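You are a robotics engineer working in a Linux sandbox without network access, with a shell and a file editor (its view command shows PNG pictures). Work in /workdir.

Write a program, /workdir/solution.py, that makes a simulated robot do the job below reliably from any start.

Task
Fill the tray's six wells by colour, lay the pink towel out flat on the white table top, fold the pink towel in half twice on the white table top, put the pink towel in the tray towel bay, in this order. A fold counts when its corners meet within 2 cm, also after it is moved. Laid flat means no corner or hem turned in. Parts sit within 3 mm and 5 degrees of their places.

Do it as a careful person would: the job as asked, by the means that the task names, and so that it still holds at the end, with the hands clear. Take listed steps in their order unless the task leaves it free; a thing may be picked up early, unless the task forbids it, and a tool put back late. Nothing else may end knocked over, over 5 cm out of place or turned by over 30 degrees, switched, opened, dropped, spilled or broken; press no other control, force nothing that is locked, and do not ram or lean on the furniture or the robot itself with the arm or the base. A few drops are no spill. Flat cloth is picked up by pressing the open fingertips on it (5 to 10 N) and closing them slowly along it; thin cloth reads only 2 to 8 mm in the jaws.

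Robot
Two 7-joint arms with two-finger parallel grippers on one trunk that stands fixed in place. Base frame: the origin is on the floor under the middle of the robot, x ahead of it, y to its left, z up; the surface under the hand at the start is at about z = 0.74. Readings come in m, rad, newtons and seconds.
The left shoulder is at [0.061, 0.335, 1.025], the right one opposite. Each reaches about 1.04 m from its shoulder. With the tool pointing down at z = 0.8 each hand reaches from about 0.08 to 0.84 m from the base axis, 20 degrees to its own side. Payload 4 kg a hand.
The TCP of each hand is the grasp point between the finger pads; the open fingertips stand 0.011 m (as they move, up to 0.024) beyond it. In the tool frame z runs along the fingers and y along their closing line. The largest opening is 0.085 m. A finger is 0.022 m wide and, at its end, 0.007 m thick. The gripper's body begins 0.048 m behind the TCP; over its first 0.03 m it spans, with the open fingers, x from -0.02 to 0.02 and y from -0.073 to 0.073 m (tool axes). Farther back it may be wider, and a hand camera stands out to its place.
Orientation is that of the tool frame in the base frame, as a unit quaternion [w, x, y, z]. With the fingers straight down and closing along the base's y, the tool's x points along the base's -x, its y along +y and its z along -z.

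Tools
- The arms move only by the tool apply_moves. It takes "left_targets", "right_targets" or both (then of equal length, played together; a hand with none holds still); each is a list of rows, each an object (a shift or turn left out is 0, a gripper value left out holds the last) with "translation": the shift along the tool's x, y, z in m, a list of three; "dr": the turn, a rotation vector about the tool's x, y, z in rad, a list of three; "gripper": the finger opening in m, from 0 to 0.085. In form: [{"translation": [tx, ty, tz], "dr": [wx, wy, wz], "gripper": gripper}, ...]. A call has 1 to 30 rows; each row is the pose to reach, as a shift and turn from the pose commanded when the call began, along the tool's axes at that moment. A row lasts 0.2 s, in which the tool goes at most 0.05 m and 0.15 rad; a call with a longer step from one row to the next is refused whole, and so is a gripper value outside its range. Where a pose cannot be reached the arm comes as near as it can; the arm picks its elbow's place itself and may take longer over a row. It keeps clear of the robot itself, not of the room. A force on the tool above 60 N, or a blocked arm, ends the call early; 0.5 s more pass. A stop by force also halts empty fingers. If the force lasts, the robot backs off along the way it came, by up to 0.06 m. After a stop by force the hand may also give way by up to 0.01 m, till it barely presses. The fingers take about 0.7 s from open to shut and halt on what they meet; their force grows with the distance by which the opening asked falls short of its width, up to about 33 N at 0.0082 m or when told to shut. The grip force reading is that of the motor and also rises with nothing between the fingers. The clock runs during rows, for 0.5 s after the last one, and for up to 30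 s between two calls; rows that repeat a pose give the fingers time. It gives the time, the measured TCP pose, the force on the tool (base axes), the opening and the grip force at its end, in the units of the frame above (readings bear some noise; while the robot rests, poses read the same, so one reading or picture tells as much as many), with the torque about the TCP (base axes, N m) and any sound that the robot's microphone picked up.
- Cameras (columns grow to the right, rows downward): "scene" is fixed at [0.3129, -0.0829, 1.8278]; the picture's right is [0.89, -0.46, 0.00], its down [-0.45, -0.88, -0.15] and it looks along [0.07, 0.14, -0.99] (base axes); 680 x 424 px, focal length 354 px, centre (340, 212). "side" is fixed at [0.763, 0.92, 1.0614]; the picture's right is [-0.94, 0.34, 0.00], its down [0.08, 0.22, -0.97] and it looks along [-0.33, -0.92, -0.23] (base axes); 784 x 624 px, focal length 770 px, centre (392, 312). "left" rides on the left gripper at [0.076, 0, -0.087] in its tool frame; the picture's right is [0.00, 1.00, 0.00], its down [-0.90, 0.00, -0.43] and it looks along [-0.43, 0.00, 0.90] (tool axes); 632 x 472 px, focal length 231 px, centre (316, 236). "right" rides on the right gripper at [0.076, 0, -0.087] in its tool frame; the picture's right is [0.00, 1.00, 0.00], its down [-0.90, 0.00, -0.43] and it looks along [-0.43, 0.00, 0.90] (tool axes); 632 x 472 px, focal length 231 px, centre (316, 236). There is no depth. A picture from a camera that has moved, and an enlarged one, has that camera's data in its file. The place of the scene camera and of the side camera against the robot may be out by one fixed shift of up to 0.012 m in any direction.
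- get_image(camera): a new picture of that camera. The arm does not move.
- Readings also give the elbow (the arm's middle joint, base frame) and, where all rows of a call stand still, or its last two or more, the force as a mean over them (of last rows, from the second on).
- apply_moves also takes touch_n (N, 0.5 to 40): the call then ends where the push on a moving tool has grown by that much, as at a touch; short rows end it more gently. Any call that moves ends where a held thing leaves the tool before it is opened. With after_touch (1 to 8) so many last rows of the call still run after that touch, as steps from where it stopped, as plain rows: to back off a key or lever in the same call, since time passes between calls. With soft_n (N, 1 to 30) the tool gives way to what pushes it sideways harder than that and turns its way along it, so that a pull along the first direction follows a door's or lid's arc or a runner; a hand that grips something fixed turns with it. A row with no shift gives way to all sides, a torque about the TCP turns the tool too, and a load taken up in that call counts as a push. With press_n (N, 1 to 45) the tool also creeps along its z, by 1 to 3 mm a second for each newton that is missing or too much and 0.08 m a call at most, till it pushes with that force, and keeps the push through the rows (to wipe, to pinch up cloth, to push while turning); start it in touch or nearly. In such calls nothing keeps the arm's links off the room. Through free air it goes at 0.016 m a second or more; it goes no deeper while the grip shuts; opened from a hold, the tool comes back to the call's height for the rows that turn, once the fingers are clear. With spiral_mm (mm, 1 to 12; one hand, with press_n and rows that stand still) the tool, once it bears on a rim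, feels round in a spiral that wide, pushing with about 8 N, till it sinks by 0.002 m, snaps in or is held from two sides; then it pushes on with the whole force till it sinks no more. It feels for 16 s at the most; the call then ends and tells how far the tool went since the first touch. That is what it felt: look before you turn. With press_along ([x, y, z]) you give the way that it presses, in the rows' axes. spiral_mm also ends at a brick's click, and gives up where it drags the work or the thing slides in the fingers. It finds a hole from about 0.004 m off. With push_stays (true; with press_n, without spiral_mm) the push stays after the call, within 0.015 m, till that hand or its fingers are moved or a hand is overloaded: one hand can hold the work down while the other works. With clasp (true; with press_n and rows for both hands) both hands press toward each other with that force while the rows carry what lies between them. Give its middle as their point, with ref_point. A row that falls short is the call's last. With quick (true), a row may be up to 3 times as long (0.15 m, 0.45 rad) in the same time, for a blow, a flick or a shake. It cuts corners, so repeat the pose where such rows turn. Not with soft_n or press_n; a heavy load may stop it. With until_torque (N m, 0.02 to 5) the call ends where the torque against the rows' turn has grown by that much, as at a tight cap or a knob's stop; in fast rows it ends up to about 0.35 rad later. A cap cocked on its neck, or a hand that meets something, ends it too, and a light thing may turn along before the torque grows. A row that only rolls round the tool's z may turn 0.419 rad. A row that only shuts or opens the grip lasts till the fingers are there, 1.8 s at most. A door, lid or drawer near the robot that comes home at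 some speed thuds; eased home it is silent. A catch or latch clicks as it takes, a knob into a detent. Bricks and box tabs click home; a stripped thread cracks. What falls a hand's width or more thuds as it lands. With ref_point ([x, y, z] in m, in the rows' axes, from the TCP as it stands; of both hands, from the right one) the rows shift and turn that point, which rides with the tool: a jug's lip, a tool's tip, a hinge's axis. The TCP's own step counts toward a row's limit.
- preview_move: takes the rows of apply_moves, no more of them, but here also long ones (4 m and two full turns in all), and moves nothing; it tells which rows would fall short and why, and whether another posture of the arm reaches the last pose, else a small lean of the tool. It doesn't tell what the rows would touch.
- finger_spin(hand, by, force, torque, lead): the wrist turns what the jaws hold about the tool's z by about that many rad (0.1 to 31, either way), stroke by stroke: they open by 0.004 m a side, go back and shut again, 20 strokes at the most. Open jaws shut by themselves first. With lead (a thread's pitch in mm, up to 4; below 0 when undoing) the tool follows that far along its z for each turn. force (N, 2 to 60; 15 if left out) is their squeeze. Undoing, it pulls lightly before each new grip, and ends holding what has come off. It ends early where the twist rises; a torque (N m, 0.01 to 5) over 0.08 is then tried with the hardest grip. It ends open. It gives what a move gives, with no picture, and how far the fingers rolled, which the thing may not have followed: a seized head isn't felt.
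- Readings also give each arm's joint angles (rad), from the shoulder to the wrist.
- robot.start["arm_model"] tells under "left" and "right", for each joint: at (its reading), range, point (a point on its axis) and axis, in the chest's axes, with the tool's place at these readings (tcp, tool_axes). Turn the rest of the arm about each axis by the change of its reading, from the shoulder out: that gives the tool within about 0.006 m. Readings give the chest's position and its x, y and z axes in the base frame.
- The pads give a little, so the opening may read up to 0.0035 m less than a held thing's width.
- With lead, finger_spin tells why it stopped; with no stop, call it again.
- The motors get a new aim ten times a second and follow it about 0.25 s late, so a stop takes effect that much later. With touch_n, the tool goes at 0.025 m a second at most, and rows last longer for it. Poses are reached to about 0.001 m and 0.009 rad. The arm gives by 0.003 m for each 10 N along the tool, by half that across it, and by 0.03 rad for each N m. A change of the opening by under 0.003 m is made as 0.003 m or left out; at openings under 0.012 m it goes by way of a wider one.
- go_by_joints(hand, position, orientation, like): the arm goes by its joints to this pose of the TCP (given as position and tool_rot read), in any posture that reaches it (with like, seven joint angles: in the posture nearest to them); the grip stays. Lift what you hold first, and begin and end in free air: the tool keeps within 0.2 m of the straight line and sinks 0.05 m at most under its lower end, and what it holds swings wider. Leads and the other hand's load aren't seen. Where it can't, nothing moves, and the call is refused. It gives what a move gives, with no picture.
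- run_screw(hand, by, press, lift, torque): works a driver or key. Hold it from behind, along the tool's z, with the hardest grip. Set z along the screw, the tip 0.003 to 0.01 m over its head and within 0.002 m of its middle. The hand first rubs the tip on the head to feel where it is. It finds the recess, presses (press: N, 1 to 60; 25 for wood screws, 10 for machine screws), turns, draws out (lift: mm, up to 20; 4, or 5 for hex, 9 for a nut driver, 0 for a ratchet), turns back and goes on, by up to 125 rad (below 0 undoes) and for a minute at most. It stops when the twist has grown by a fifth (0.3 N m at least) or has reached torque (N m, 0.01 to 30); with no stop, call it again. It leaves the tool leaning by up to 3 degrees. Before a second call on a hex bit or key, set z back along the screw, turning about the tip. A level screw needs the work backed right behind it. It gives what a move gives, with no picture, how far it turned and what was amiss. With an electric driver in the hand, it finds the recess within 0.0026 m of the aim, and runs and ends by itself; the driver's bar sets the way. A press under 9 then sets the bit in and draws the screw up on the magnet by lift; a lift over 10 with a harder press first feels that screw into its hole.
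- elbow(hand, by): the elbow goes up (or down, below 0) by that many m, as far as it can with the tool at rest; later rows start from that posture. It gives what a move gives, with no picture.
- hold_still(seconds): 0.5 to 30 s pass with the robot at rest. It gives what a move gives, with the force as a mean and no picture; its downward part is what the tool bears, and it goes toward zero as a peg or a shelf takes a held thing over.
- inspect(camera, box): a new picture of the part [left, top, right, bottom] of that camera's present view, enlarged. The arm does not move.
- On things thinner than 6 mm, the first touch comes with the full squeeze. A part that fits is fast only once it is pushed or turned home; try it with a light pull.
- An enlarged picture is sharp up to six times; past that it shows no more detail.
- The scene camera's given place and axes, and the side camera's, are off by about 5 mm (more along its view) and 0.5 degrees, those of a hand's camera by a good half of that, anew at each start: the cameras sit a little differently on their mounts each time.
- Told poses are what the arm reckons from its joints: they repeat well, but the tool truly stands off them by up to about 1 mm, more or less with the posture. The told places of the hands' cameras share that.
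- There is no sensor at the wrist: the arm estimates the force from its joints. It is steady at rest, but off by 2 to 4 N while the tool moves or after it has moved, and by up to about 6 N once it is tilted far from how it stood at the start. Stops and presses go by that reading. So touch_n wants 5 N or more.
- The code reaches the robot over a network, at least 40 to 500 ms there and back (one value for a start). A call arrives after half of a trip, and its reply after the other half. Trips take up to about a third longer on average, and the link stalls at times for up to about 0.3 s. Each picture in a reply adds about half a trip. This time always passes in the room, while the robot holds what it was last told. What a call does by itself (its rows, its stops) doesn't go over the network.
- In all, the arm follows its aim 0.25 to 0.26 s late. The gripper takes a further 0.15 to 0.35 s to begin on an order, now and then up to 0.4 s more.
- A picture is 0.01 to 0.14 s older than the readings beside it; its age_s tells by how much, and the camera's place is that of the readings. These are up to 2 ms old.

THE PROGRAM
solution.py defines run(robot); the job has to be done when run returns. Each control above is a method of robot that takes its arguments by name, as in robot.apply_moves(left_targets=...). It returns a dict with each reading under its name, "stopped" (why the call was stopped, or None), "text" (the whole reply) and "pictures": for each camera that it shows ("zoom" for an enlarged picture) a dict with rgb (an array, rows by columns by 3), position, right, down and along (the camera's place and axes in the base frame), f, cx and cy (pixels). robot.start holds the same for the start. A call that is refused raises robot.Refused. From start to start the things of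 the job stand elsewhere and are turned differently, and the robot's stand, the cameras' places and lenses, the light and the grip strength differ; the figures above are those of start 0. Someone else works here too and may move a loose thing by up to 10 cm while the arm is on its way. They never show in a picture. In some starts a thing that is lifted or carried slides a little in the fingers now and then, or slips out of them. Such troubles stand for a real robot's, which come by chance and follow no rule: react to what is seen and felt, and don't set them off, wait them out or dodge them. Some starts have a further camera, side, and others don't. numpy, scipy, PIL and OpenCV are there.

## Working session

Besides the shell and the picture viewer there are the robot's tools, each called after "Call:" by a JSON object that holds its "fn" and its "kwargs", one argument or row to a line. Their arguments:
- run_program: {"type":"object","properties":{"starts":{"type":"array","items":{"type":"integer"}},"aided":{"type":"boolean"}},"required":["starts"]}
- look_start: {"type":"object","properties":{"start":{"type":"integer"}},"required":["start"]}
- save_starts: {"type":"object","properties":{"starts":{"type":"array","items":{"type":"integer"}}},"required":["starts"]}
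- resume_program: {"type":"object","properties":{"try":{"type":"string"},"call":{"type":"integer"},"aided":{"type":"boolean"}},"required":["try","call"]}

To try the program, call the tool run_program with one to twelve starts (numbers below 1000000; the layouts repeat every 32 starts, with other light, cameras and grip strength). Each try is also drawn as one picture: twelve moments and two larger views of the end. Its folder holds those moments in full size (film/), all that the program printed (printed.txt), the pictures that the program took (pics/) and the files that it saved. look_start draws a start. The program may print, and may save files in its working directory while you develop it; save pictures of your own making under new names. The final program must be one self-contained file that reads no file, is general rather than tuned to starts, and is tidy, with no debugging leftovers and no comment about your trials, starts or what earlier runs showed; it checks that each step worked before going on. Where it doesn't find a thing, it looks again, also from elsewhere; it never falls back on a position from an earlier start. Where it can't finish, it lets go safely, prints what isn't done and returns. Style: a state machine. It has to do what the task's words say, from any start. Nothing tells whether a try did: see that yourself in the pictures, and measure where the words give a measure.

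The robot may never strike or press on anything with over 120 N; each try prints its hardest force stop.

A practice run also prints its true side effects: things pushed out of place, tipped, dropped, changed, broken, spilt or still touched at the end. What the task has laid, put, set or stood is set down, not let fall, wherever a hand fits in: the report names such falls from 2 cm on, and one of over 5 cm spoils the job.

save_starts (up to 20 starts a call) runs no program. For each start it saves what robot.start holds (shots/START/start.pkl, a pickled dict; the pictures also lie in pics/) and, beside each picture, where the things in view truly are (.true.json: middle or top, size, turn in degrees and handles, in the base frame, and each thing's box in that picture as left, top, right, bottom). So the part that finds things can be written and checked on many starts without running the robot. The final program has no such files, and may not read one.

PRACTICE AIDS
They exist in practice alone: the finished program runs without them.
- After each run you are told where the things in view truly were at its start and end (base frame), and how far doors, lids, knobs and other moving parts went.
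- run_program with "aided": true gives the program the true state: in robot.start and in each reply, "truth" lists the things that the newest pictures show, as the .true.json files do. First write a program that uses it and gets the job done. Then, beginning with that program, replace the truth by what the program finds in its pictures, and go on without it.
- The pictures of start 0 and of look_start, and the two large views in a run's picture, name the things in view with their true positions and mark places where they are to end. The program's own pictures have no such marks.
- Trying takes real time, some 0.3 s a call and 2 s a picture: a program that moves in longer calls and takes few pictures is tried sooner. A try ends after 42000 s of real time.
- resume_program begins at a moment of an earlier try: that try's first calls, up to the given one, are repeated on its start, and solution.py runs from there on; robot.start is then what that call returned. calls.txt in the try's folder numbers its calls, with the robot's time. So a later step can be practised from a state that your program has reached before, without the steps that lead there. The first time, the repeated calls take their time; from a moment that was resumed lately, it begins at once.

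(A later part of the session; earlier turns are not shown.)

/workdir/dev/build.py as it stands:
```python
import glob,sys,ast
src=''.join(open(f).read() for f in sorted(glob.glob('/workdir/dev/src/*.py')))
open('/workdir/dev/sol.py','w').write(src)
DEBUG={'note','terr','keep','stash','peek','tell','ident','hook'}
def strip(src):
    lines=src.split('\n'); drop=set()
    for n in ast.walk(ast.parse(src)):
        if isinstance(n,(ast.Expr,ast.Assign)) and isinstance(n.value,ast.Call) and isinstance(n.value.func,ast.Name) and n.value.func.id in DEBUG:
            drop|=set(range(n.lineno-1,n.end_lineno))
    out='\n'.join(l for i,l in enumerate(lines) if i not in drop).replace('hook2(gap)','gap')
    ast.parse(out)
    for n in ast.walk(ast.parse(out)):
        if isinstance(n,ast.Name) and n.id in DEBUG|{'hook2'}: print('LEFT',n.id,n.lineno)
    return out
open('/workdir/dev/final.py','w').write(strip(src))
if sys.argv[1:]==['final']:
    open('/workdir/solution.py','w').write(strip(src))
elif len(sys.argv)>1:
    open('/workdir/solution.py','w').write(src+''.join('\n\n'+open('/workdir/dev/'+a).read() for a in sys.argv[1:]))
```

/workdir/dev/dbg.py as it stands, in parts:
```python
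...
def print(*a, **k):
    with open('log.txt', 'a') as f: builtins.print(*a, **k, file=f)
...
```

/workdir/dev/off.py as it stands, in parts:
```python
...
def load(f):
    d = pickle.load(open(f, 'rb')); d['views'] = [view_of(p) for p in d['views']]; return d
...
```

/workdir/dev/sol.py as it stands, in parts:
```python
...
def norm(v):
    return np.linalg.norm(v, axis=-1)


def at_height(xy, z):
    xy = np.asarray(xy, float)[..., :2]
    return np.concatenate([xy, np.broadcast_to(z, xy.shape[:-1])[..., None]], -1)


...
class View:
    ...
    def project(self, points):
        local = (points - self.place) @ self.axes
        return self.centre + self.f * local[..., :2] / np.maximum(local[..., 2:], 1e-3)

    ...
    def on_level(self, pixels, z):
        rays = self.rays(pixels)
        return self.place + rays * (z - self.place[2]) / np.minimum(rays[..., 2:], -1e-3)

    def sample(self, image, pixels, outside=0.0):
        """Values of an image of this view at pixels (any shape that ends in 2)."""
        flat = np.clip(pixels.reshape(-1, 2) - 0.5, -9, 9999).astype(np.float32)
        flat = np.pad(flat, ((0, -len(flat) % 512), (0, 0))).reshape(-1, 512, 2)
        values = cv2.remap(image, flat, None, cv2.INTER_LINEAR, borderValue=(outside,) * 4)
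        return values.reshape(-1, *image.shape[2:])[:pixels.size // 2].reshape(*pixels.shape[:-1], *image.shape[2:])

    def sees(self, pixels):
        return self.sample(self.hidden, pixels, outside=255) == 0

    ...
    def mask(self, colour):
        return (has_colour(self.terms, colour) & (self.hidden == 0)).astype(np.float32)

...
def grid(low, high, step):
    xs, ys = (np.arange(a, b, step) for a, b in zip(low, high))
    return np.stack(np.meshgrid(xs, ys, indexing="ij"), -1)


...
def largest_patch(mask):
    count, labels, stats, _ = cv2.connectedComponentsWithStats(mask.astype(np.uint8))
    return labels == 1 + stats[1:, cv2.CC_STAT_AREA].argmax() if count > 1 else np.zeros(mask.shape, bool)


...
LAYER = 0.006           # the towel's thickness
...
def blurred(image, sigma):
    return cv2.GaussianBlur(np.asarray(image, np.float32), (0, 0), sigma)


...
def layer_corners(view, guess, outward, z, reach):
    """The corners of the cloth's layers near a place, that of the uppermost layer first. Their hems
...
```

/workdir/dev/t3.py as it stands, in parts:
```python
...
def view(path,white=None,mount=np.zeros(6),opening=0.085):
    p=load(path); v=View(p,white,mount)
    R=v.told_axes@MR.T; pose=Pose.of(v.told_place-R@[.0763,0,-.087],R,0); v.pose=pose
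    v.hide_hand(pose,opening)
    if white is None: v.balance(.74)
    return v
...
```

```bash
cd /workdir/dev; cat src/60_spread.py; cat dbg.py; cat r1.py
```

```text
# ------------------------------------------------------------------ handling cloth

PINCH_OPENING = 0.040
PINCH_FORCE = 6.5
HOVER = 0.06
EMPTY_JAWS = 0.0015
PATCH = 0.03                                # half the side of a piece of outline that is followed
BEST_WORK_PLACE = np.array([0.49, -0.03])   # where both hands reach all of the towel
FORWARD = np.array([1.0, 0.0])
ALMOST_FLAT = 0.094                         # the least area that such a towel covers
TAUT_HEM = 0.272                            # between two hands that hold it by its corners


def tips_at(xy, z, yaw, lean=(0.0, 0.0), opening=0.005):
    """The pose with the fingertips at a place."""
    pose = Pose(at_height(xy, z), yaw, lean)
    return pose.but(by=-pose.rot[:, 2] * tip_length(opening))


def closing_yaw(direction):
    """A yaw at which the jaws close along a level direction."""
    return angle_of(direction) - math.pi / 2


def hand_points(pose):
    """Points on the hand's boxes, for keeping the other hand off them."""
    shares = np.array(list(itertools.product((0, 1), (0, 1), (0, 0.33, 0.67, 1))))
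    boxes = hand_boxes(PINCH_OPENING)
    return pose.xyz + (boxes[:, :1] + shares * (boxes[:, 1:] - boxes[:, :1])).reshape(-1, 3) @ pose.rot.T


def together(steps):
    return {h: [step[h] for step in steps] for h in steps[0]}


def turning(start, end, count=6):
    """Steps from one pair of poses to another in which the hands come no nearer or farther on the way."""
    first, last = ((poses["left"].xyz - poses["right"].xyz)[:2] for poses in (start, end))
    steps = []
    for share in np.linspace(0, 1, count + 1)[1:]:
        step = {h: start[h].towards(end[h], share) for h in HANDS}
        middle = (step["left"].xyz + step["right"].xyz) / 2
        angle = angle_of(first) + share * nearest_turn(angle_of(last) - angle_of(first), 0)
        half = at_height(heading(angle) * ((1 - share) * norm(first) + share * norm(last)) / 2, 0.0)
        steps.append({h: step[h].but(xyz=middle + side * half) for h, side in zip(HANDS, (1, -1))})
    return steps


class ClothHands:
    """Pinching, holding and letting go of cloth, and looking at it."""

    def __init__(self, arms, eyes):
        self.arms, self.eyes = arms, eyes
        self.table_z = eyes.table_z
        self.place = None           # the middle of the free room on the table
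        self.towel_at = None
        self.latest = None          # the latest relief
        self.top_hem = None         # two spots on the uppermost hem of a fold that has to be undone

    def within_reach(self, paths):
        return {h: [self.arms.leant_into_reach(h, pose) for pose in path] for h, path in paths.items()}

    def fly(self, goals, height=0.20):
        """Takes empty hands up, across and down to their goals."""
        def path(now, goal):
            far = norm((goal.xyz - now.xyz)[:2]) > 0.08 or now.turn_to(goal) > 0.5
            ends = [p.but(z=max(p.xyz[2], self.table_z + (height if far else HOVER))) for p in (now, goal)]
            return [ends[0].towards(ends[1], k / 5) for k in range(6)] + [goal]
        self.arms.cross(goals, lambda: self.within_reach({h: path(self.arms.aim[h], goal) for h, goal in goals.items()}))

    def aside(self, hand):
        """The pose of a hand that is out of the way."""
        xy = (0.36, 0.56 if hand == "left" else -0.66)
        yaw = np.clip(self.arms.aim[hand].yaw, *(self.arms.middle_yaw(hand, xy) + np.array([-1.9, 1.9])))
        return Pose(at_height(xy, self.table_z + 0.32), yaw)

    # -- looking

    def towel_bounds(self, view):
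        """The corners of a box round the towel, if a view shows it."""
        places = grid((0.12, -0.85), (1.1, 0.7), 0.005)
        patch = largest_patch(plan_map([view], "pink", places, self.table_z + 2 * LAYER) > 0.5)
        return (places[patch].min(0), places[patch].max(0)) if patch.sum() > 200 else None

    def find_towel(self):
        """Looks where the towel was last seen, then over the whole table. Returns a box round it."""
        known = [] if self.towel_at is None else [self.towel_at]
        for xy in known + [np.array(xy) for xy in ((0.62, 0.2), (0.5, -0.15), (0.45, 0.4))]:
            for _ in range(3):
                self.fly({"left": self.eyes.facing(xy, 0.44)[0], "right": self.aside("right")})
                bounds = self.towel_bounds(self.eyes.look("left"))
                if bounds is None:
                    break
                self.towel_at = np.mean(bounds, 0)
                if norm(self.towel_at - xy) < 0.08:
                    return bounds
                xy = self.towel_at
        raise Setback("the towel is not in sight")

    def relief(self):
        """Measures the towel in three enlarged pictures from different places."""
        low, high = self.find_towel()
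        low, high = low - 0.025, high + 0.025
        box = at_height(list(itertools.product(*zip(low, high))), self.table_z + LAYER)
        distance = np.clip(1.15 * (high - low).max(), 0.28, 0.44)
        views = []
        for pose in self.eyes.facing(self.towel_at, distance, 0.15 * heading(np.radians([0, 120, 240]))):
            self.arms.go({"left": pose})
            views.append(self.eyes.close_up(self.eyes.look("left"), "left", box, margin=0))
        self.latest = Relief(views, low, high, self.table_z)
        keep(self.latest, low, high)
        return self.latest

    # -- choosing poses

    def leanings(self, hand, spot, yaw, z):
        """The reachable poses with the open fingertips round a spot, each with what its lean costs."""
        options = []
        for roll, pitch in itertools.product((0, 0.17, -0.17, 0.35, -0.35, 0.5, -0.5), (0, 0.12, 0.24)):
            pose = tips_at(spot.xy, z, yaw, roll * left_of(spot.inward) + pitch * spot.inward, PINCH_OPENING)
            if self.arms.reaches(hand, pose) and self.arms.reaches(hand, pose.but(by=UP * HOVER)):
                options.append((abs(roll) + 3 * abs(pitch), pose))
        return options

    def apart(self, left, right):
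        """Whether the hands, and the arms as seen from above, are clear of each other."""
        arms = [np.linspace(self.arms.shoulder[h], p.xyz - WRIST_TO_TCP * p.rot[:, 2], 12)[:, :2]
                for h, p in zip(HANDS, (left, right))]
        return (norm(arms[0][:, None] - arms[1]).min() > 0.17
                and left.clearance(PINCH_OPENING, hand_points(right)).min() > 0.02
                and right.clearance(PINCH_OPENING, hand_points(left)).min() > 0.02)

    def side_by_side(self, spots, yaws, z):
        """The cost and the poses of the least leaning way to have both hands at their spots."""
        options = itertools.product(*(self.leanings(h, spots[h], yaws[h], z) for h in HANDS))
        for (a, left), (b, right) in sorted(options, key=lambda o: o[0][0] ** 2 + o[1][0] ** 2)[:120]:
            if self.apart(left, right):
                return a + b, {"left": left, "right": right}
        return math.inf, None

    # -- pinching

    def cover_round(self, hand, xy, half):
        """Maps of where a hand's camera sees cloth round a place, and of where it sees at all."""
        places = at_height(grid(xy - half, xy + half, CELL), self.table_z + LAYER)
        view = self.eyes.close_up(self.eyes.look(hand), hand, places[::10, ::10])
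        pixels = view.project(places)
        return view.sample(view.mask("pink"), pixels), view.sees(pixels).astype(np.float32)

    def displacement(self, hand, patch, xy, reach):
        """How far from its place a hand's camera sees the piece of outline that a map of the cloth shows."""
        shown, seen = self.cover_round(hand, xy, PATCH + reach)
        misses = (cv2.matchTemplate(seen - shown, patch, cv2.TM_CCORR) + cv2.matchTemplate(shown, 1 - patch, cv2.TM_CCORR)
                  + 0.1 * cv2.matchTemplate(1 - seen, np.ones_like(patch), cv2.TM_CCORR)) / patch.size
        offset = np.array(np.unravel_index(misses.argmin(), misses.shape)) * CELL - reach
        note('displacement', hand, offset * 1000, misses.min(), seen.mean())
        if misses.min() > 0.1 or np.abs(offset).max() > reach - 2 * CELL:
            raise Setback("the towel is not where it was")
        return offset

    def nip(self, poses, opening=PINCH_OPENING, force=PINCH_FORCE):
        """Presses the open fingertips on the cloth and closes them along it. Returns the hands that are empty."""
        arms = self.arms
        self.fly({h: pose.but(by=UP * HOVER, grip=opening) for h, pose in poses.items()})
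        arms.go({h: pose.but(by=UP * 0.008) for h, pose in poses.items()}, speed=0.15, rest=2)
        idle = {h: np.clip(arms.reading[h + "_force"][2], -1, 3) for h in poses}
        press = force + float(np.mean(list(idle.values())))
        for _ in range(4):
            arms.go({h: arms.aim[h].but() for h in poses}, rest=4, press_n=press)
            if all(arms.reading[h + "_force"][2] - idle[h] > force / 2 for h in poses):
                break
        arms.go({h: arms.aim[h].but(grip=0.0) for h in poses}, press_n=press)
        note('pinched', {h: arms.width(h) for h in poses}, idle)
        return [h for h in poses if arms.width(h) < EMPTY_JAWS]

    def pinch(self, poses, opening=PINCH_OPENING, force=PINCH_FORCE):
        empty = self.nip(poses, opening, force)
        if empty:
            self.nip({h: poses[h] for h in empty}, opening, 9.5)
        self.check_hold(poses)

    def check_hold(self, hands):
        for hand in hands:
            if self.arms.width(hand) < EMPTY_JAWS:
                raise Setback(f"the {hand} hand has no hold on the towel")

    def let_go(self, hands, opening=PINCH_OPENING):
        self.arms.go({h: self.arms.aim[h].but(grip=opening) for h in hands})
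        self.arms.go(self.within_reach({h: [self.arms.aim[h].but(by=UP * HOVER)] for h in hands}))


# ------------------------------------------------------------------ laying the towel flat

class Spreader:
    """The states that open the towel out. It is lifted by the best hem in sight and drawn
    down onto the table, which bares more of its hems, until it is held by two corners."""

    def __init__(self, cloth, wells):
        self.cloth, self.arms, self.wells = cloth, cloth.arms, wells
        self.table_z = cloth.table_z
        self.relief = None
        self.plan = None
        self.missed = []            # places where a pinch has failed since the towel last moved
        self.wood = None            # places round the towel at which wooden things stand
        self.almost_flat = 0        # how many times in a row it has been seen like that
        self.chance = np.random.default_rng(0)

    def find_room(self):
        """Chooses where the towel is to lie: within both hands' reach, beside the tray, and no nearer
        to the table's edge than that."""
        x, y = self.wells.tray.top[:2] + [0.075, -TRAY_HALF[1] - 0.045 - TOWEL_SIDE / 2]
        self.cloth.place = np.array([max(x, BEST_WORK_PLACE[0]), min(y, BEST_WORK_PLACE[1])])
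        return "look at towel"

    def look(self):
        relief = self.relief = self.cloth.relief()
        in_place = norm(relief.middle - self.cloth.place) < 0.07
        note('relief', relief.middle, 'area', relief.area, 'corners', len(relief.corners))
        self.almost_flat = self.almost_flat + 1 if relief.area > ALMOST_FLAT else 0
        if in_place and relief.lies_flat(slack=0.005 * (self.almost_flat > 6)):
            self.almost_flat = 0
            return "set cameras"
        if self.wells.tray.in_bay(relief.middle):
            return "take out"
        places = grid(relief.middle - 0.3, relief.middle + 0.3, 0.006).reshape(-1, 2)
        self.wood = places[plan_map(relief.views, "wood", places, self.table_z + TRAY_HEIGHT) > 0.7]
        pairs = [pair for pair in relief.hem_pairs() if all(map(self.usable, pair))][:40:3]
        if self.almost_flat > 2:    # a stubborn corner has to be in a hand, so the hems take turns
            hems = relief.whole_hems()
            pairs = [pair for pair in (2 * hems)[self.almost_flat % 4:][:4] if all(map(self.usable, pair))] + pairs
        if self.cloth.top_hem:
            pairs, self.cloth.top_hem = [self.cloth.top_hem], None
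        if norm(relief.middle - self.cloth.place) < 0.2:
            for pair in pairs:
                self.plan = self.plan_for_two(*pair)
                if self.plan:
                    return "spread by two"
        return "spread by one"

    def usable(self, spot):
        return (all(norm(spot.xy - xy) > 0.03 for xy in self.missed) and not self.wells.tray.covers(spot.xy, 0.04)
                and (norm(self.wood - spot.xy) < 0.04).sum() < 3)

    def take(self, poses):
        try:
            self.cloth.pinch(poses)
        except Setback:
            self.missed += [pose.xyz[:2] + 0.02 * pose.rot[:2, 2] for h, pose in poses.items()
                            if not EMPTY_JAWS < self.arms.width(h) < 0.03]
            raise
        self.missed = []

    def plan_for_two(self, a, b):
        """The poses that pinch a hem at two spots and those that set it down, or None."""
        plans = []
        for spots, trail in (({"left": a, "right": b}, FORWARD), ({"left": b, "right": a}, -FORWARD)):
            across = spots["left"].xy - spots["right"].xy
            if unit(across)[1] < -0.5:
                continue
            middle = self.cloth.place - (TOWEL_SIDE / 2 - 0.02) * trail
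            span = max(norm(across), TAUT_HEM * (a.at_corner and b.at_corner and a.height == LAYER))
            spare = max(0.0, TOWEL_SIDE - 2 * CORNER_INSET - span) / 2
            middle = middle + [0, spare * (spots["left"].at_corner - spots["right"].at_corner)]
            ends = {h: Spot(middle + [0, side * span / 2], trail) for h, side in SIDES.items()}
            for flips in itertools.product((0, math.pi), repeat=2):
                yaws = {h: nearest_turn(closing_yaw(spots[h].inward) + flip, self.arms.middle_yaw(h, spots[h].xy))
                        for h, flip in zip(HANDS, flips)}
                end_yaws = {h: yaws[h] + nearest_turn(angle_of(trail) - angle_of(spots[h].inward), 0) for h in HANDS}
                cost, take = self.cloth.side_by_side(spots, yaws, self.table_z + a.height)
                if take:
                    end_cost, put = self.cloth.side_by_side(ends, end_yaws, self.table_z + 2 * LAYER)
                    twist = sum((end_yaws[h] - self.arms.middle_yaw(h, ends[h].xy)) ** 2 for h in HANDS)
                    if put:
                        plans.append((cost + 0.5 * end_cost + 0.03 * twist, take, put, trail, a.at_corner and b.at_corner))
        return min(plans, key=lambda plan: plan[0])[1:] if plans else None

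    def by_two(self):
        cloth, arms = self.cloth, self.arms
        take, put, trail, whole_hem = self.plan
        note('two', {h: (p.xyz, round(p.yaw, 2), p.lean) for h, p in take.items()}, trail, whole_hem)
        self.take(take)
        hang = TOWEL_SIDE + (0.02 if whole_hem else 0.08)
        put = {h: pose.but(by=-pose.rot[:, 2] * (tip_length(0.005) - tip_length(PINCH_OPENING))) for h, pose in put.items()}

        def over(back, up):
            return {h: pose.but(by=at_height(back * trail, up)) for h, pose in put.items()}
        raised = {h: arms.aim[h].but(by=UP * 0.10) for h in HANDS}
        arms.go(cloth.within_reach(together([raised, *turning(raised, over(0.30, hang))])), rest=2)
        cloth.check_hold(HANDS)
        peek('hang')
        arms.go(cloth.within_reach(together(
            [over(0.29, 0.30), *(over(s - 0.02, s) for s in (0.25, 0.19, 0.13, 0.07)), over(-0.006, 0.025), put])), speed=0.2)
        cloth.let_go(HANDS)
        cloth.towel_at = cloth.place
        return "look at towel"

    def lone_spots(self):
        """Spots for one hand: flat corners, then flat hems, then the outline's far ends."""
        relief = self.relief
        spots = [(0.1 + 0.1 * spot.at_corner, spot) for spot, _ in relief.hem_spots()]
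        spots += [(0.0, Spot(xy + 0.016 * inward, inward)) for xy, inward in zip(relief.outline[::8], relief.inward[::8])]
        return [spot for _, spot in sorted(
            spots, key=lambda s: -s[0] - norm(s[1].xy - relief.middle) - 0.03 * self.chance.random())]

    def by_one(self):
        cloth, arms = self.cloth, self.arms
        for spot in filter(self.usable, self.lone_spots()):
            jaws = spot.xy + np.outer(np.linspace(0, 0.024, 9), spot.inward)
            z = self.table_z + max(LAYER, np.median(self.relief.value(self.relief.height, jaws)))
            options = [(cost + 0.1 * abs(yaw - arms.middle_yaw(h, spot.xy)), h, pose) for h in HANDS
                       for yaw in [nearest_turn(closing_yaw(spot.inward), arms.middle_yaw(h, spot.xy), math.pi)]
                       for cost, pose in cloth.leanings(h, spot, yaw, z)]
            if options:
                break
        else:
            self.missed = []
            raise Setback("the towel is out of reach")
        _, hand, take = min(options, key=lambda option: option[0])
        note('one', hand, take.xyz, take.lean, spot.at_corner)
        other = HANDS[hand == "left"]
        cloth.fly({other: cloth.aside(other)})
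        self.take({hand: take})
        ends = [(cloth.place - 0.17 * trail, trail) for trail in heading(np.radians([-35, 35, 145, 215]))]
        xy, trail = min(ends, key=lambda end: abs(take.yaw + nearest_turn(angle_of(end[1]) - angle_of(spot.inward), 0)
                                                  - arms.middle_yaw(hand, end[0]))
                        + 3 * norm(end[0] - arms.shoulder[hand][:2]))
        yaw = take.yaw + nearest_turn(angle_of(trail) - angle_of(spot.inward), 0)
        put = tips_at(xy, self.table_z + 2 * LAYER, yaw)

        def over(back, up):
            return put.but(by=at_height(back * trail, up))
        start = arms.aim[hand]
        lifted = [start.but(by=at_height(0.25 * up * unit(cloth.place - spot.xy) * [0, 1], up)) for up in (0.1, 0.2, 0.3, 0.42)]
        arms.go(cloth.within_reach({hand: lifted + [lifted[-1].towards(over(0.36, 0.44), k / 4) for k in range(1, 5)]}), rest=2)
        cloth.check_hold([hand])
        peek('hang')
        arms.go(cloth.within_reach({hand: [over(0.35, 0.39), *(over(s - 0.02, s) for s in (0.31, 0.25, 0.19, 0.13, 0.07)),
                                           over(-0.006, 0.025), put]}), speed=0.2)
        cloth.let_go([hand])
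        cloth.towel_at = cloth.place
        return "look at towel"

    def take_out(self):
        """Takes a towel that has to be folded anew out of the bay."""
        cloth, arms, relief = self.cloth, self.arms, self.relief
        places = relief.low + CELL * np.argwhere(relief.covered)
        places = places[self.wells.tray.in_bay(places, -0.05)]
        if not len(places):
            return "spread by one"
        xy = places[norm(places - relief.oblong()[0][0]).argmin()]
        yaw = nearest_turn(closing_yaw(self.wells.tray.rot[:2, 1]), arms.middle_yaw("left", xy), math.pi)
        cloth.fly({"right": cloth.aside("right")})
        z = self.table_z + max(TRAY_FLOOR + LAYER, relief.value(relief.height, xy))
        cloth.pinch({"left": arms.leant_into_reach("left", tips_at(xy, z, yaw, opening=PINCH_OPENING))})
        away = at_height(unit(cloth.place - xy), 0.0)
        arms.go(cloth.within_reach({"left": [arms.aim["left"].but(by=UP * up + 0.3 * up * away) for up in (0.1, 0.2, 0.32)]}))
        return "put down"

    def put_down(self):
        """After a setback: lowers whatever is still held onto the table and lets go."""
        arms, cloth = self.arms, self.cloth
        held = [h for h in HANDS if arms.opening[h] == 0]
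        if held:
            middle = np.mean([arms.aim[h].xyz for h in held], 0)
            if middle[2] > self.table_z + 0.08 and any(arms.width(h) >= EMPTY_JAWS for h in held):
                shift = cloth.place - middle[:2]
                arms.move(cloth.within_reach({h: [arms.aim[h].but(by=at_height(shift, 0.0)), arms.aim[h].but(
                    z=self.table_z + 0.05, by=at_height(shift - 0.1 * FORWARD, 0.0))] for h in held}), speed=0.2)
                cloth.towel_at = cloth.place
            cloth.let_go(held)
        return "look at towel"
np.set_printoptions(precision=4, suppress=True, linewidth=200)
ROBOT = None
import builtins
def print(*a, **k):
    with open('log.txt', 'a') as f: builtins.print(*a, **k, file=f)
def note(*a):
    print(f"[{JOB.arms.reading['time']:6.1f}]", *[round(float(x), 4) if isinstance(x, (float, np.floating)) else x for x in a])
class Spy:
    def __init__(self, robot):
        self._r = robot; self.start = robot.start; self.Refused = robot.Refused; self.truth = {}; self.n = 0; self.aided = 'truth' in robot.start
        self._see(robot.start)
    def _see(self, r):
        for t in r.get('truth', []) or []: self.truth[t['name']] = t
    def __getattr__(self, name):
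        def call(**k):
            r = getattr(self._r, name)(**k); self.n += 1; self._see(r)
            snd = [l for l in r['text'].split('\n') if 'sound' in l.lower() or 'heard' in l.lower()]
            if snd: print('   SOUND', self.n, snd)
            if r.get('stopped') and 'as much as was asked' not in r['stopped']: print('   STOP', self.n, r['stopped'])
            if 'out of reach' in r['text']: print('   REACH', self.n, [l for l in r['text'].split('\n') if 'out of reach' in l])
            return r
        return call
def terr(part):
    t = [v for k, v in ROBOT.truth.items() if k.startswith(part.kind.colour)]
    if not t: return ''
    t = t[0]
    return 'err ' + str(((part.at(part.kind.height / 2) - t['centre']) * 1000).round(1)) + (' TILT %s' % t['tilt'] if t['tilt'] else '')
import pickle, time
NK = 0
def plain(o):
    if isinstance(o, View): return dict(rgb=np.clip(o.raw, 0, 255).astype(np.uint8), f=o.f, cx=o.centre[0], cy=o.centre[1], position=o.place, right=o.axes[:, 0], down=o.axes[:, 1], along=o.axes[:, 2], white=o.white, hidden=np.packbits(o.hidden > 0))
    if isinstance(o, Tray): return dict(top=o.top, rot=o.rot, wells=o.wells)
    if isinstance(o, list): return [plain(x) for x in o]
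    return o
_vinit = View.__init__
def _vi(self, picture, *a, **k):
    _vinit(self, picture, *a, **k); self.raw = picture['rgb']
View.__init__ = _vi
def stash(tag, **things):
    global NK
    NK += 1
    if ROBOT.aided: ROBOT.get_image(camera='scene')
    things = {k: plain(v) for k, v in things.items()}
    things.update(truth=dict(ROBOT.truth), call=ROBOT.n, ids=dict(IDS), mount=JOB.eyes.mount, tray_=plain(JOB.wells.tray), place=JOB.cloth.place, folder={k: v for k, v in vars(JOB.folder).items() if k not in ('cloth', 'arms', 'eyes', 'wells')})
    pickle.dump(things, open(f'k{NK:02d}_{tag}.pkl', 'wb'))
    t = ROBOT.truth.get('pink towel')
    print('   KEEP', NK, tag, 'call', ROBOT.n, t and t['lies_open'])
def keep(relief, low, high):
    stash('relief', views=relief.views, low=low, high=high)
def peek(tag):
    if 'side' in ROBOT.start['pictures']: ROBOT.get_image(camera='side')
def tell(tag):
    if ROBOT.aided:
        ROBOT.get_image(camera='scene')
        r = JOB.arms.reading
        print('   TELL', tag, ROBOT.n, ' '.join(f'{k} {v[0]*1000:.0f} {v[1]*1000:.0f} {v[2]*1000-740:.0f}' for k, v in TC().items()), '|', *[f"{r[h + '_position'][0]*1000:.0f} {r[h + '_position'][1]*1000:.0f} w{r[h + '_grip_width']*1000:.1f}" for h in HANDS])
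USE_TRUTH = False
IDS = {}
def ident(corners):
    if ROBOT.aided:
        c = np.array(ROBOT.truth['pink towel']['own_corners'])
        IDS.update(zip(('Tr', 'Tl', 'Bl', 'Br'), norm(c[None, :, :2] - corners[:, None]).argmin(1).tolist()))
def TC():
    return {k: np.array(ROBOT.truth['pink towel']['own_corners'][i]) for k, i in IDS.items()}
def hook2(gap): return gap
def hook(hand, view, guess, outward, layers, reach, found):
    stash('corner', views=[view], hand=hand, guess=guess, outward=outward, layers=layers, reach=reach, found=found)
    if not ROBOT.aided: return found
    true = TC()['Bl' if layers >= 3 else 'BT'[layers - 1] + hand[0]]
    print('   HOOK', hand, layers, 'true-guess', (outward @ (true[:2] - guess) * 1000).round(1), 'z', true[2], 'found-true', [(outward @ (f - true[:2]) * 1000).round(1) for f in found])
    if not found or norm(found[0] - true[:2]) > 0.007: print('   VISION MISS')
    return found
def revive(path):
    d = pickle.load(open(path, 'rb'))
    JOB.eyes.mount.update(d['mount']); JOB.wells.tray = Tray(**d['tray_']); JOB.cloth.place = d['place']
    IDS.update(d.get('ids', {}))
    JOB.wells.seated = {c: np.eye(3) for c in KINDS}
    for h in HANDS: JOB.arms.opening[h] = JOB.arms.width(h)
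    for k, v in d.get('folder', {}).items(): setattr(JOB.folder, k, v)
    if 'low' in d:
        views = []
        for p in d['views']:
            v = View(p, p['white']); v.hidden = np.unpackbits(p['hidden'])[:v.height * v.width].reshape(v.height, v.width) * np.uint8(255); views.append(v)
        JOB.cloth.latest = Relief(views, d['low'], d['high'], 0.74); JOB.cloth.towel_at = JOB.cloth.latest.middle
def under_look(hand, tag):
    view = JOB.eyes.look(hand); p = JOB.arms.pose(hand)
    stash(tag, views=[view], hand=hand, xyz=p.xyz, rot=p.rot, width=JOB.arms.width(hand)); tell(tag)
def run(robot):
    global JOB, ROBOT
    ROBOT = Spy(robot)
    JOB = Job(ROBOT)
    JOB.run()
    print('calls', ROBOT.n)
```

```bash
cd /workdir/dev; python3 build.py dbg.py r1.py >/dev/null; ls; python3 t28.py 370 097_start80:53 097_start83:70 097_start84:61 097_start86:64 097_start87:45 097_start90:110 095_start70:4,27,32,37,41
```

```text
build.py
c1.py
c2.py
cams.py
col.py
counter
dbg.py
e1.py
e10.py
e11.py
e12.py
e13.py
e14.py
e15.py
e16.py
e17.py
e18.py
e19.py
e2.py
e20.py
e21.py
e22.py
e23.py
e24.py
e3.py
e30.py
e31.py
e40.py
e41.py
e42.py
e43.py
e44.py
e45.py
e46.py
e47.py
e48.py
e50.py
e51.py
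e52.py
e53.py
e54.py
e55.py
e56.py
e57.py
e58.py
e58t.py
e59.py
e60.py
ed.py
ex.py
f2.py
f3.py
f4.py
f5.py
f6.py
f7.py
f8.py
f9.py
final.py
fits.pkl
g1.py
g10.py
g2.py
g3.py
g4.py
g5.py
g6.py
g7.py
g8.py
g9.py
last.sh
lastq.sh
lastv.sh
lib0.py
lq.sh
m1.png
m2.png
mk.sh
mkv.py
mkv2.py
mont.py
off.py
old70.py
r1.py
r2.py
res.sh
sh.sh
show.sh
sol.py
sp.py
src
src_ctx10
src_ctx11
src_ctx12
src_ctx13
src_ctx9
summ.py
summ2.py
t1.py
t10.py
t11.py
t12.out
t12.py
t13.py
t15.py
t16.py
t17.py
t18.py
t19.py
t2.py
t20.py
t21.py
t22.py
t23.py
t24.py
t25.py
t26.py
t27.py
t28.py
t29.py
t3.py
t30.py
t31.py
t32.py
t4.py
t5.py
t6.py
t7.py
t8.py
t9.py
undef.py
util.py
variant.json
xf.py
xg.py
xl.py
zs.py
```

View /workdir/dev/m1.png

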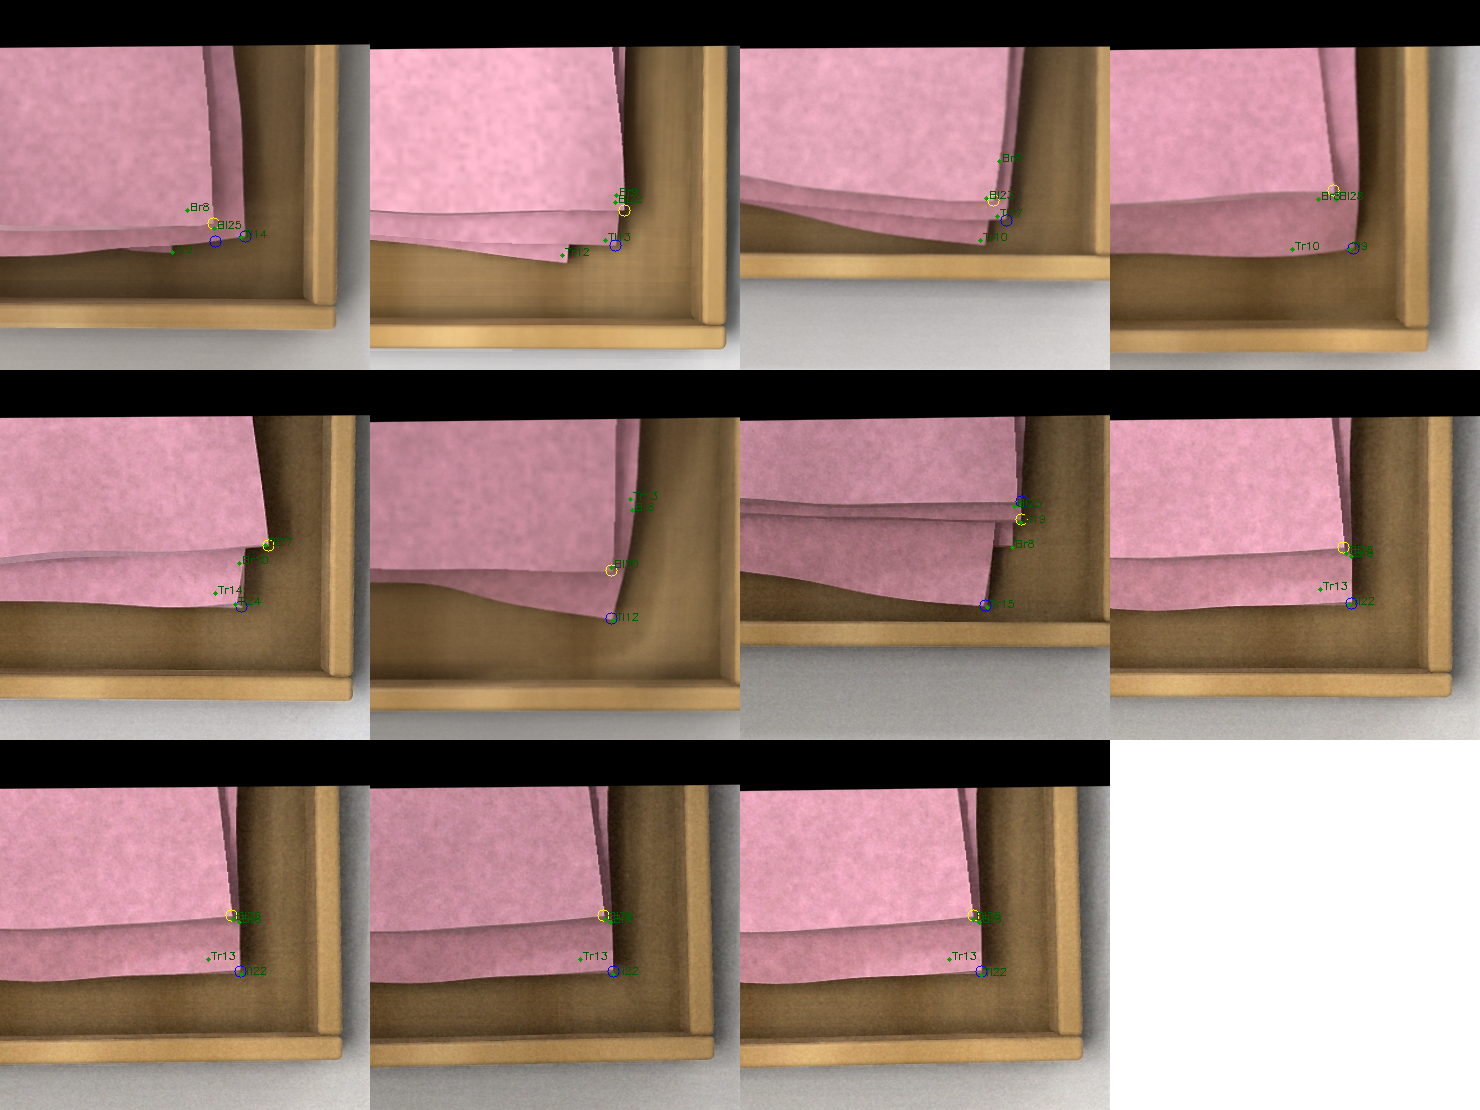

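```bash
cd /workdir/dev; cat > t33.py <<'EOF'
from off import *
import pickle
def outline_corners(view, guess, outward, z, reach, R=7, TH=0.37):
    cell = 0.0004
    offsets = grid((-reach,) * 2, (reach,) * 2, cell)
    pixels = view.project(at_height(guess + offsets @ outward, z))
    cloth = largest_patch(cv2.morphologyEx((view.sample(view.mask("pink"), pixels) > 0.5).astype(np.uint8), cv2.MORPH_OPEN, np.ones((3, 3))))
    seen = cv2.erode(view.sees(pixels).astype(np.uint8), np.ones((25, 25)), borderValue=0)
    share = blurred(cloth, R / 2)
    sharp = np.where(cloth & (seen > 0), share, 1.0)
    best = (sharp == cv2.erode(sharp, np.ones((15, 15)))) & (sharp < TH)
    return [guess + offset @ outward for offset in offsets[best]], sharp[best]
if __name__ == '__main__':
    P = pickle.load(open('/tmp/packets.pkl', 'rb'))
    rows = []
    for f, bay in P:
        d = load(f if f.startswith('/') else '../runs/' + f); v = d['views'][0]; z = 0.74 + d['layers'] * LAYER
        t = d['truth'].get('pink towel')
        if not t or not d['ids']: continue
        T = {n: np.array(t['own_corners'][i]) for n, i in d['ids'].items()}
        proj = {n: v.on_level(v.project(c), z)[:2] for n, c in T.items()}
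        L = layer_corners(v, d['guess'], d['outward'], z, d['reach'])
        O, S = outline_corners(v, d['guess'], d['outward'], z, d['reach'] + 0.005, TH=0.45)
        rows.append(dict(f=f, bay=bay, T=T, proj=proj, L=L, O=O, S=S, outward=d['outward'], guess=d['guess'], cam=v.place))
    pickle.dump(rows, open('/tmp/t33.pkl', 'wb'))
    print(len(rows))
EOF
time python3 t33.py; cat > t34.py <<'EOF'
import pickle, numpy as np
np.set_printoptions(precision=1, suppress=True, linewidth=200)
rows = pickle.load(open('/tmp/t33.pkl','rb'))
n=lambda v: np.linalg.norm(v,axis=-1)
A=[]
for r in rows:
    for o,s in zip(r['O'],r['S']):
        k=min(r['proj'],key=lambda k:n(r['proj'][k]-o))
        A.append((s,n(r['proj'][k]-o)*1000,n(r['T'][k][:2]-o)*1000,r['bay'],k,r['f'], min([n(l-o) for l in r['L']]+[1])*1000))
A.sort(key=lambda a:a[0])
for lo,hi in ((0,.3),(.3,.33),(.33,.36),(.36,.39),(.39,.42),(.42,.45)):
    B=[a for a in A if lo<=a[0]<hi]
    print(lo,hi,len(B),'new',sum(a[6]>4 for a in B),'false(>5mm)',sum(a[1]>5 for a in B), 'median err',np.median([a[1] for a in B]).round(1) if B else 0)
for a in A:
    if a[1]>5 and a[0]<.42: print('%.2f %.1f %.1f'%a[:3],a[3:6],'%.1f'%a[6])
EOF
python3 t34.py
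```

```text
124
0 0.3 2 new 1 false(>5mm) 0 median err 1.7
0.3 0.33 28 new 4 false(>5mm) 1 median err 1.5
0.33 0.36 59 new 5 false(>5mm) 4 median err 1.7
0.36 0.39 68 new 15 false(>5mm) 3 median err 1.5
0.39 0.42 34 new 11 false(>5mm) 3 median err 1.7
0.42 0.45 7 new 2 false(>5mm) 2 median err 3.8
0.32 6.4 6.5 (False, 'Tl', '../runs/078_start75/k21_corner.pkl') 0.3
0.35 6.2 5.7 (False, 'Tl', '../runs/078_start78/k40_corner.pkl') 0.6
0.36 5.7 5.2 (False, 'Tl', '../runs/078_start78/k119_corner.pkl') 0.6
0.36 5.8 5.2 (False, 'Tl', '../runs/078_start78/k259_corner.pkl') 0.6
0.36 5.6 5.4 (False, 'Tl', '../runs/078_start78/k238_corner.pkl') 0.6
0.36 5.4 5.4 (False, 'Tl', '../runs/078_start78/k169_corner.pkl') 0.6
0.37 140.6 147.2 (False, 'Br', '../runs/101_start12/k55_corner.pkl') 1000.0
0.38 5.5 5.2 (False, 'Tl', '../runs/078_start78/k219_corner.pkl') 0.6
0.39 5.8 5.8 (False, 'Bl', '../runs/078_start78/k169_corner.pkl') 1.0
0.40 132.3 138.9 (False, 'Br', '../runs/101_start12/k55_corner.pkl') 1000.0
0.41 5.3 5.1 (False, 'Bl', '../runs/078_start78/k259_corner.pkl') 0.6
real	0m24.789s
user	0m24.384s
sys	0m0.274s
```

```bash
cd /workdir/dev; cat > t35.py <<'EOF'
import pickle, numpy as np
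np.set_printoptions(precision=1, suppress=True, linewidth=200)
rows = pickle.load(open('/tmp/t33.pkl','rb'))
n=lambda v: np.linalg.norm(v,axis=-1)
def gap(P): P=np.array(P); return n(P[:,None]-P).max()*1000 if len(P) else 0
for r in rows:
    if not r['bay']: continue
    T=np.array([r['T'][k][:2] for k in ('Br','Tr','Tl','Bl')])
    O=[o for o,s in zip(r['O'],r['S']) if s<.42]
    print(r['f'][8:].replace('_corner.pkl',''),'true %.1f L %.1f L+O %.1f'%(gap(T),gap(r['L']),gap(r['L']+O)),((T-T[3])[:3]@r['outward'].T*1000).round().tolist(), 'cam', (r['cam'][:2]-T[3])@r['outward'].T*1000, 'O', ((np.array(O).reshape(-1,2)-T[3])@r['outward'].T*1000).round().tolist())
EOF
python3 t35.py
```

```text
078_start68/k131 true 15.8 L 14.9 L+O 15.0 [[3.0, -0.0], [15.0, -5.0], [2.0, 2.0]] cam [ 12.  -14.1] O [[0.0, 2.0], [13.0, -6.0]]
078_start68/k183 true 25.2 L 18.6 L+O 18.6 [[14.0, -21.0], [17.0, -7.0], [17.0, -6.0]] cam [ 15.5 -12.3] O [[-1.0, 1.0], [16.0, -5.0]]
078_start68/k276 true 65.4 L 15.4 L+O 15.4 [[-52.0, 14.0], [4.0, 5.0], [13.0, 7.0]] cam [11.  -2.3] O [[12.0, 7.0]]
078_start69/k126 true 10.4 L 10.2 L+O 10.4 [[7.0, -0.0], [5.0, 2.0], [10.0, 3.0]] cam [12.2 -4.1] O [[11.0, 1.0]]
078_start69/k158 true 16.6 L 16.3 L+O 16.8 [[9.0, -3.0], [14.0, -9.0], [15.0, -4.0]] cam [ 18.4 -10.7] O [[-0.0, 0.0], [16.0, -4.0]]
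078_start70/k18 true 69.4 L 6.8 L+O 39.4 [[-63.0, 29.0], [-39.0, 17.0], [-1.0, 7.0]] cam [ 1.7 -0.7] O [[-37.0, 14.0], [-1.0, 6.0], [-0.0, -0.0]]
078_start71/k61 true 15.6 L 14.6 L+O 14.8 [[11.0, -11.0], [9.0, -5.0], [14.0, -3.0]] cam [ 15.4 -12.5] O [[-1.0, -0.0], [13.0, -5.0]]
078_start72/k38 true 15.0 L 15.1 L+O 15.1 [[10.0, -3.0], [10.0, -1.0], [15.0, -1.0]] cam [ 20.7 -11.6] O [[16.0, -1.0]]
078_start73/k21 true 19.8 L 10.0 L+O 21.5 [[6.0, -5.0], [15.0, -13.0], [9.0, -0.0]] cam [10.3 -7.2] O [[8.0, -0.0], [14.0, -14.0]]
078_start74/k138 true 17.7 L 17.0 L+O 17.0 [[8.0, -14.0], [12.0, -13.0], [15.0, -7.0]] cam [ 20.8 -22.4] O [[1.0, -1.0], [16.0, -8.0]]
078_start74/k175 true 28.2 L 18.9 L+O 19.1 [[13.0, -25.0], [15.0, -13.0], [18.0, -1.0]] cam [ 24.4 -15.2] O [[1.0, -1.0], [19.0, -2.0]]
078_start74/k39 true 19.1 L 16.4 L+O 16.4 [[11.0, -11.0], [14.0, -13.0], [14.0, 1.0]] cam [ 20.4 -12.2] O [[15.0, 1.0]]
078_start75/k23 true 15.0 L 14.4 L+O 14.4 [[0.0, 0.0], [9.0, -12.0], [14.0, -1.0]] cam [17.2 -5.8] O [[13.0, -1.0]]
078_start76/k183 true 15.3 L 13.3 L+O 13.4 [[-1.0, 4.0], [3.0, 4.0], [14.0, 1.0]] cam [15.2 -3.2] O [[14.0, 1.0]]
078_start76/k20 true 16.8 L 14.9 L+O 18.5 [[13.0, -2.0], [16.0, -5.0], [13.0, 0.0]] cam [15.6 -3.7] O [[13.0, 0.0], [15.0, -5.0]]
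078_start77/k103 true 11.4 L 0.0 L+O 10.3 [[0.0, -9.0], [-1.0, -3.0], [9.0, -2.0]] cam [  9.8 -12.5] O [[-1.0, 0.0], [8.0, -4.0]]
078_start77/k141 true 16.1 L 12.8 L+O 12.8 [[8.0, -14.0], [9.0, -10.0], [13.0, 1.0]] cam [12.9 -8.2] O [[12.0, 0.0]]
078_start78/k171 true 13.5 L 12.1 L+O 12.7 [[9.0, -9.0], [10.0, -9.0], [12.0, -1.0]] cam [ 14.8 -13.5] O [[-0.0, -1.0], [12.0, -3.0]]
078_start78/k221 true 23.3 L 16.6 L+O 16.6 [[11.0, -9.0], [16.0, -17.0], [15.0, 2.0]] cam [19.5 -9.3] O [[15.0, 1.0]]
078_start79/k158 true 15.3 L 15.5 L+O 15.5 [[6.0, 3.0], [7.0, 2.0], [15.0, 3.0]] cam [12.4 -6.3] O [[14.0, 1.0]]
078_start79/k21 true 14.0 L 14.4 L+O 14.4 [[11.0, -2.0], [10.0, 1.0], [14.0, 0.0]] cam [11.7 -9.1] O [[13.0, -1.0]]
095_start70/k04 true 24.7 L 26.7 L+O 27.1 [[8.0, 1.0], [24.0, -6.0], [3.0, 2.0]] cam [ 27.  -13.6] O [[2.0, 2.0], [9.0, -1.0], [24.0, -8.0]]
095_start70/k27 true 13.0 L 13.7 L+O 13.7 [[-1.0, 2.0], [8.0, -6.0], [12.0, 1.0]] cam [15.8 -5.9] O [[12.0, 1.0]]
095_start70/k32 true 14.0 L 13.7 L+O 13.7 [[-1.0, 2.0], [9.0, -6.0], [13.0, 2.0]] cam [16.5 -5.1] O [[12.0, 1.0]]
095_start70/k37 true 14.0 L 13.8 L+O 13.8 [[-1.0, 2.0], [9.0, -6.0], [13.0, 2.0]] cam [15.7 -4.8] O [[12.0, 1.0]]
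095_start70/k41 true 14.0 L 13.7 L+O 13.7 [[-1.0, 2.0], [9.0, -6.0], [13.0, 2.0]] cam [14.8 -3.9] O [[12.0, 1.0]]
097_start80/k53 true 18.4 L 8.2 L+O 18.5 [[-5.0, -7.0], [6.0, -11.0], [2.0, 7.0]] cam [ 3.2 -0.1] O [[1.0, 7.0], [5.0, -11.0]]
097_start83/k70 true 21.3 L 8.7 L+O 18.7 [[-3.0, 1.0], [13.0, -13.0], [9.0, -2.0]] cam [12.5 -9. ] O [[10.0, -0.0], [14.0, -12.0]]
097_start84/k61 true 21.6 L 5.8 L+O 10.8 [[-11.0, 4.0], [10.0, -1.0], [4.0, 3.0]] cam [12.9 -8. ] O [[5.0, 5.0], [11.0, -1.0]]
097_start86/k64 true 16.3 L 14.8 L+O 14.8 [[-1.0, -4.0], [12.0, -11.0], [12.0, 4.0]] cam [10.1 -5.8] O [[11.0, 4.0]]
097_start87/k45 true 16.3 L 16.1 L+O 16.8 [[3.0, -6.0], [11.0, -12.0], [14.0, -7.0]] cam [15.8 -7.3] O [[-1.0, 1.0], [14.0, -6.0]]
097_start90/k110 true 31.3 L 11.6 L+O 11.6 [[-16.0, 6.0], [-18.0, 5.0], [13.0, 1.0]] cam [10.7 -9.1] O [[12.0, -0.0]]
```

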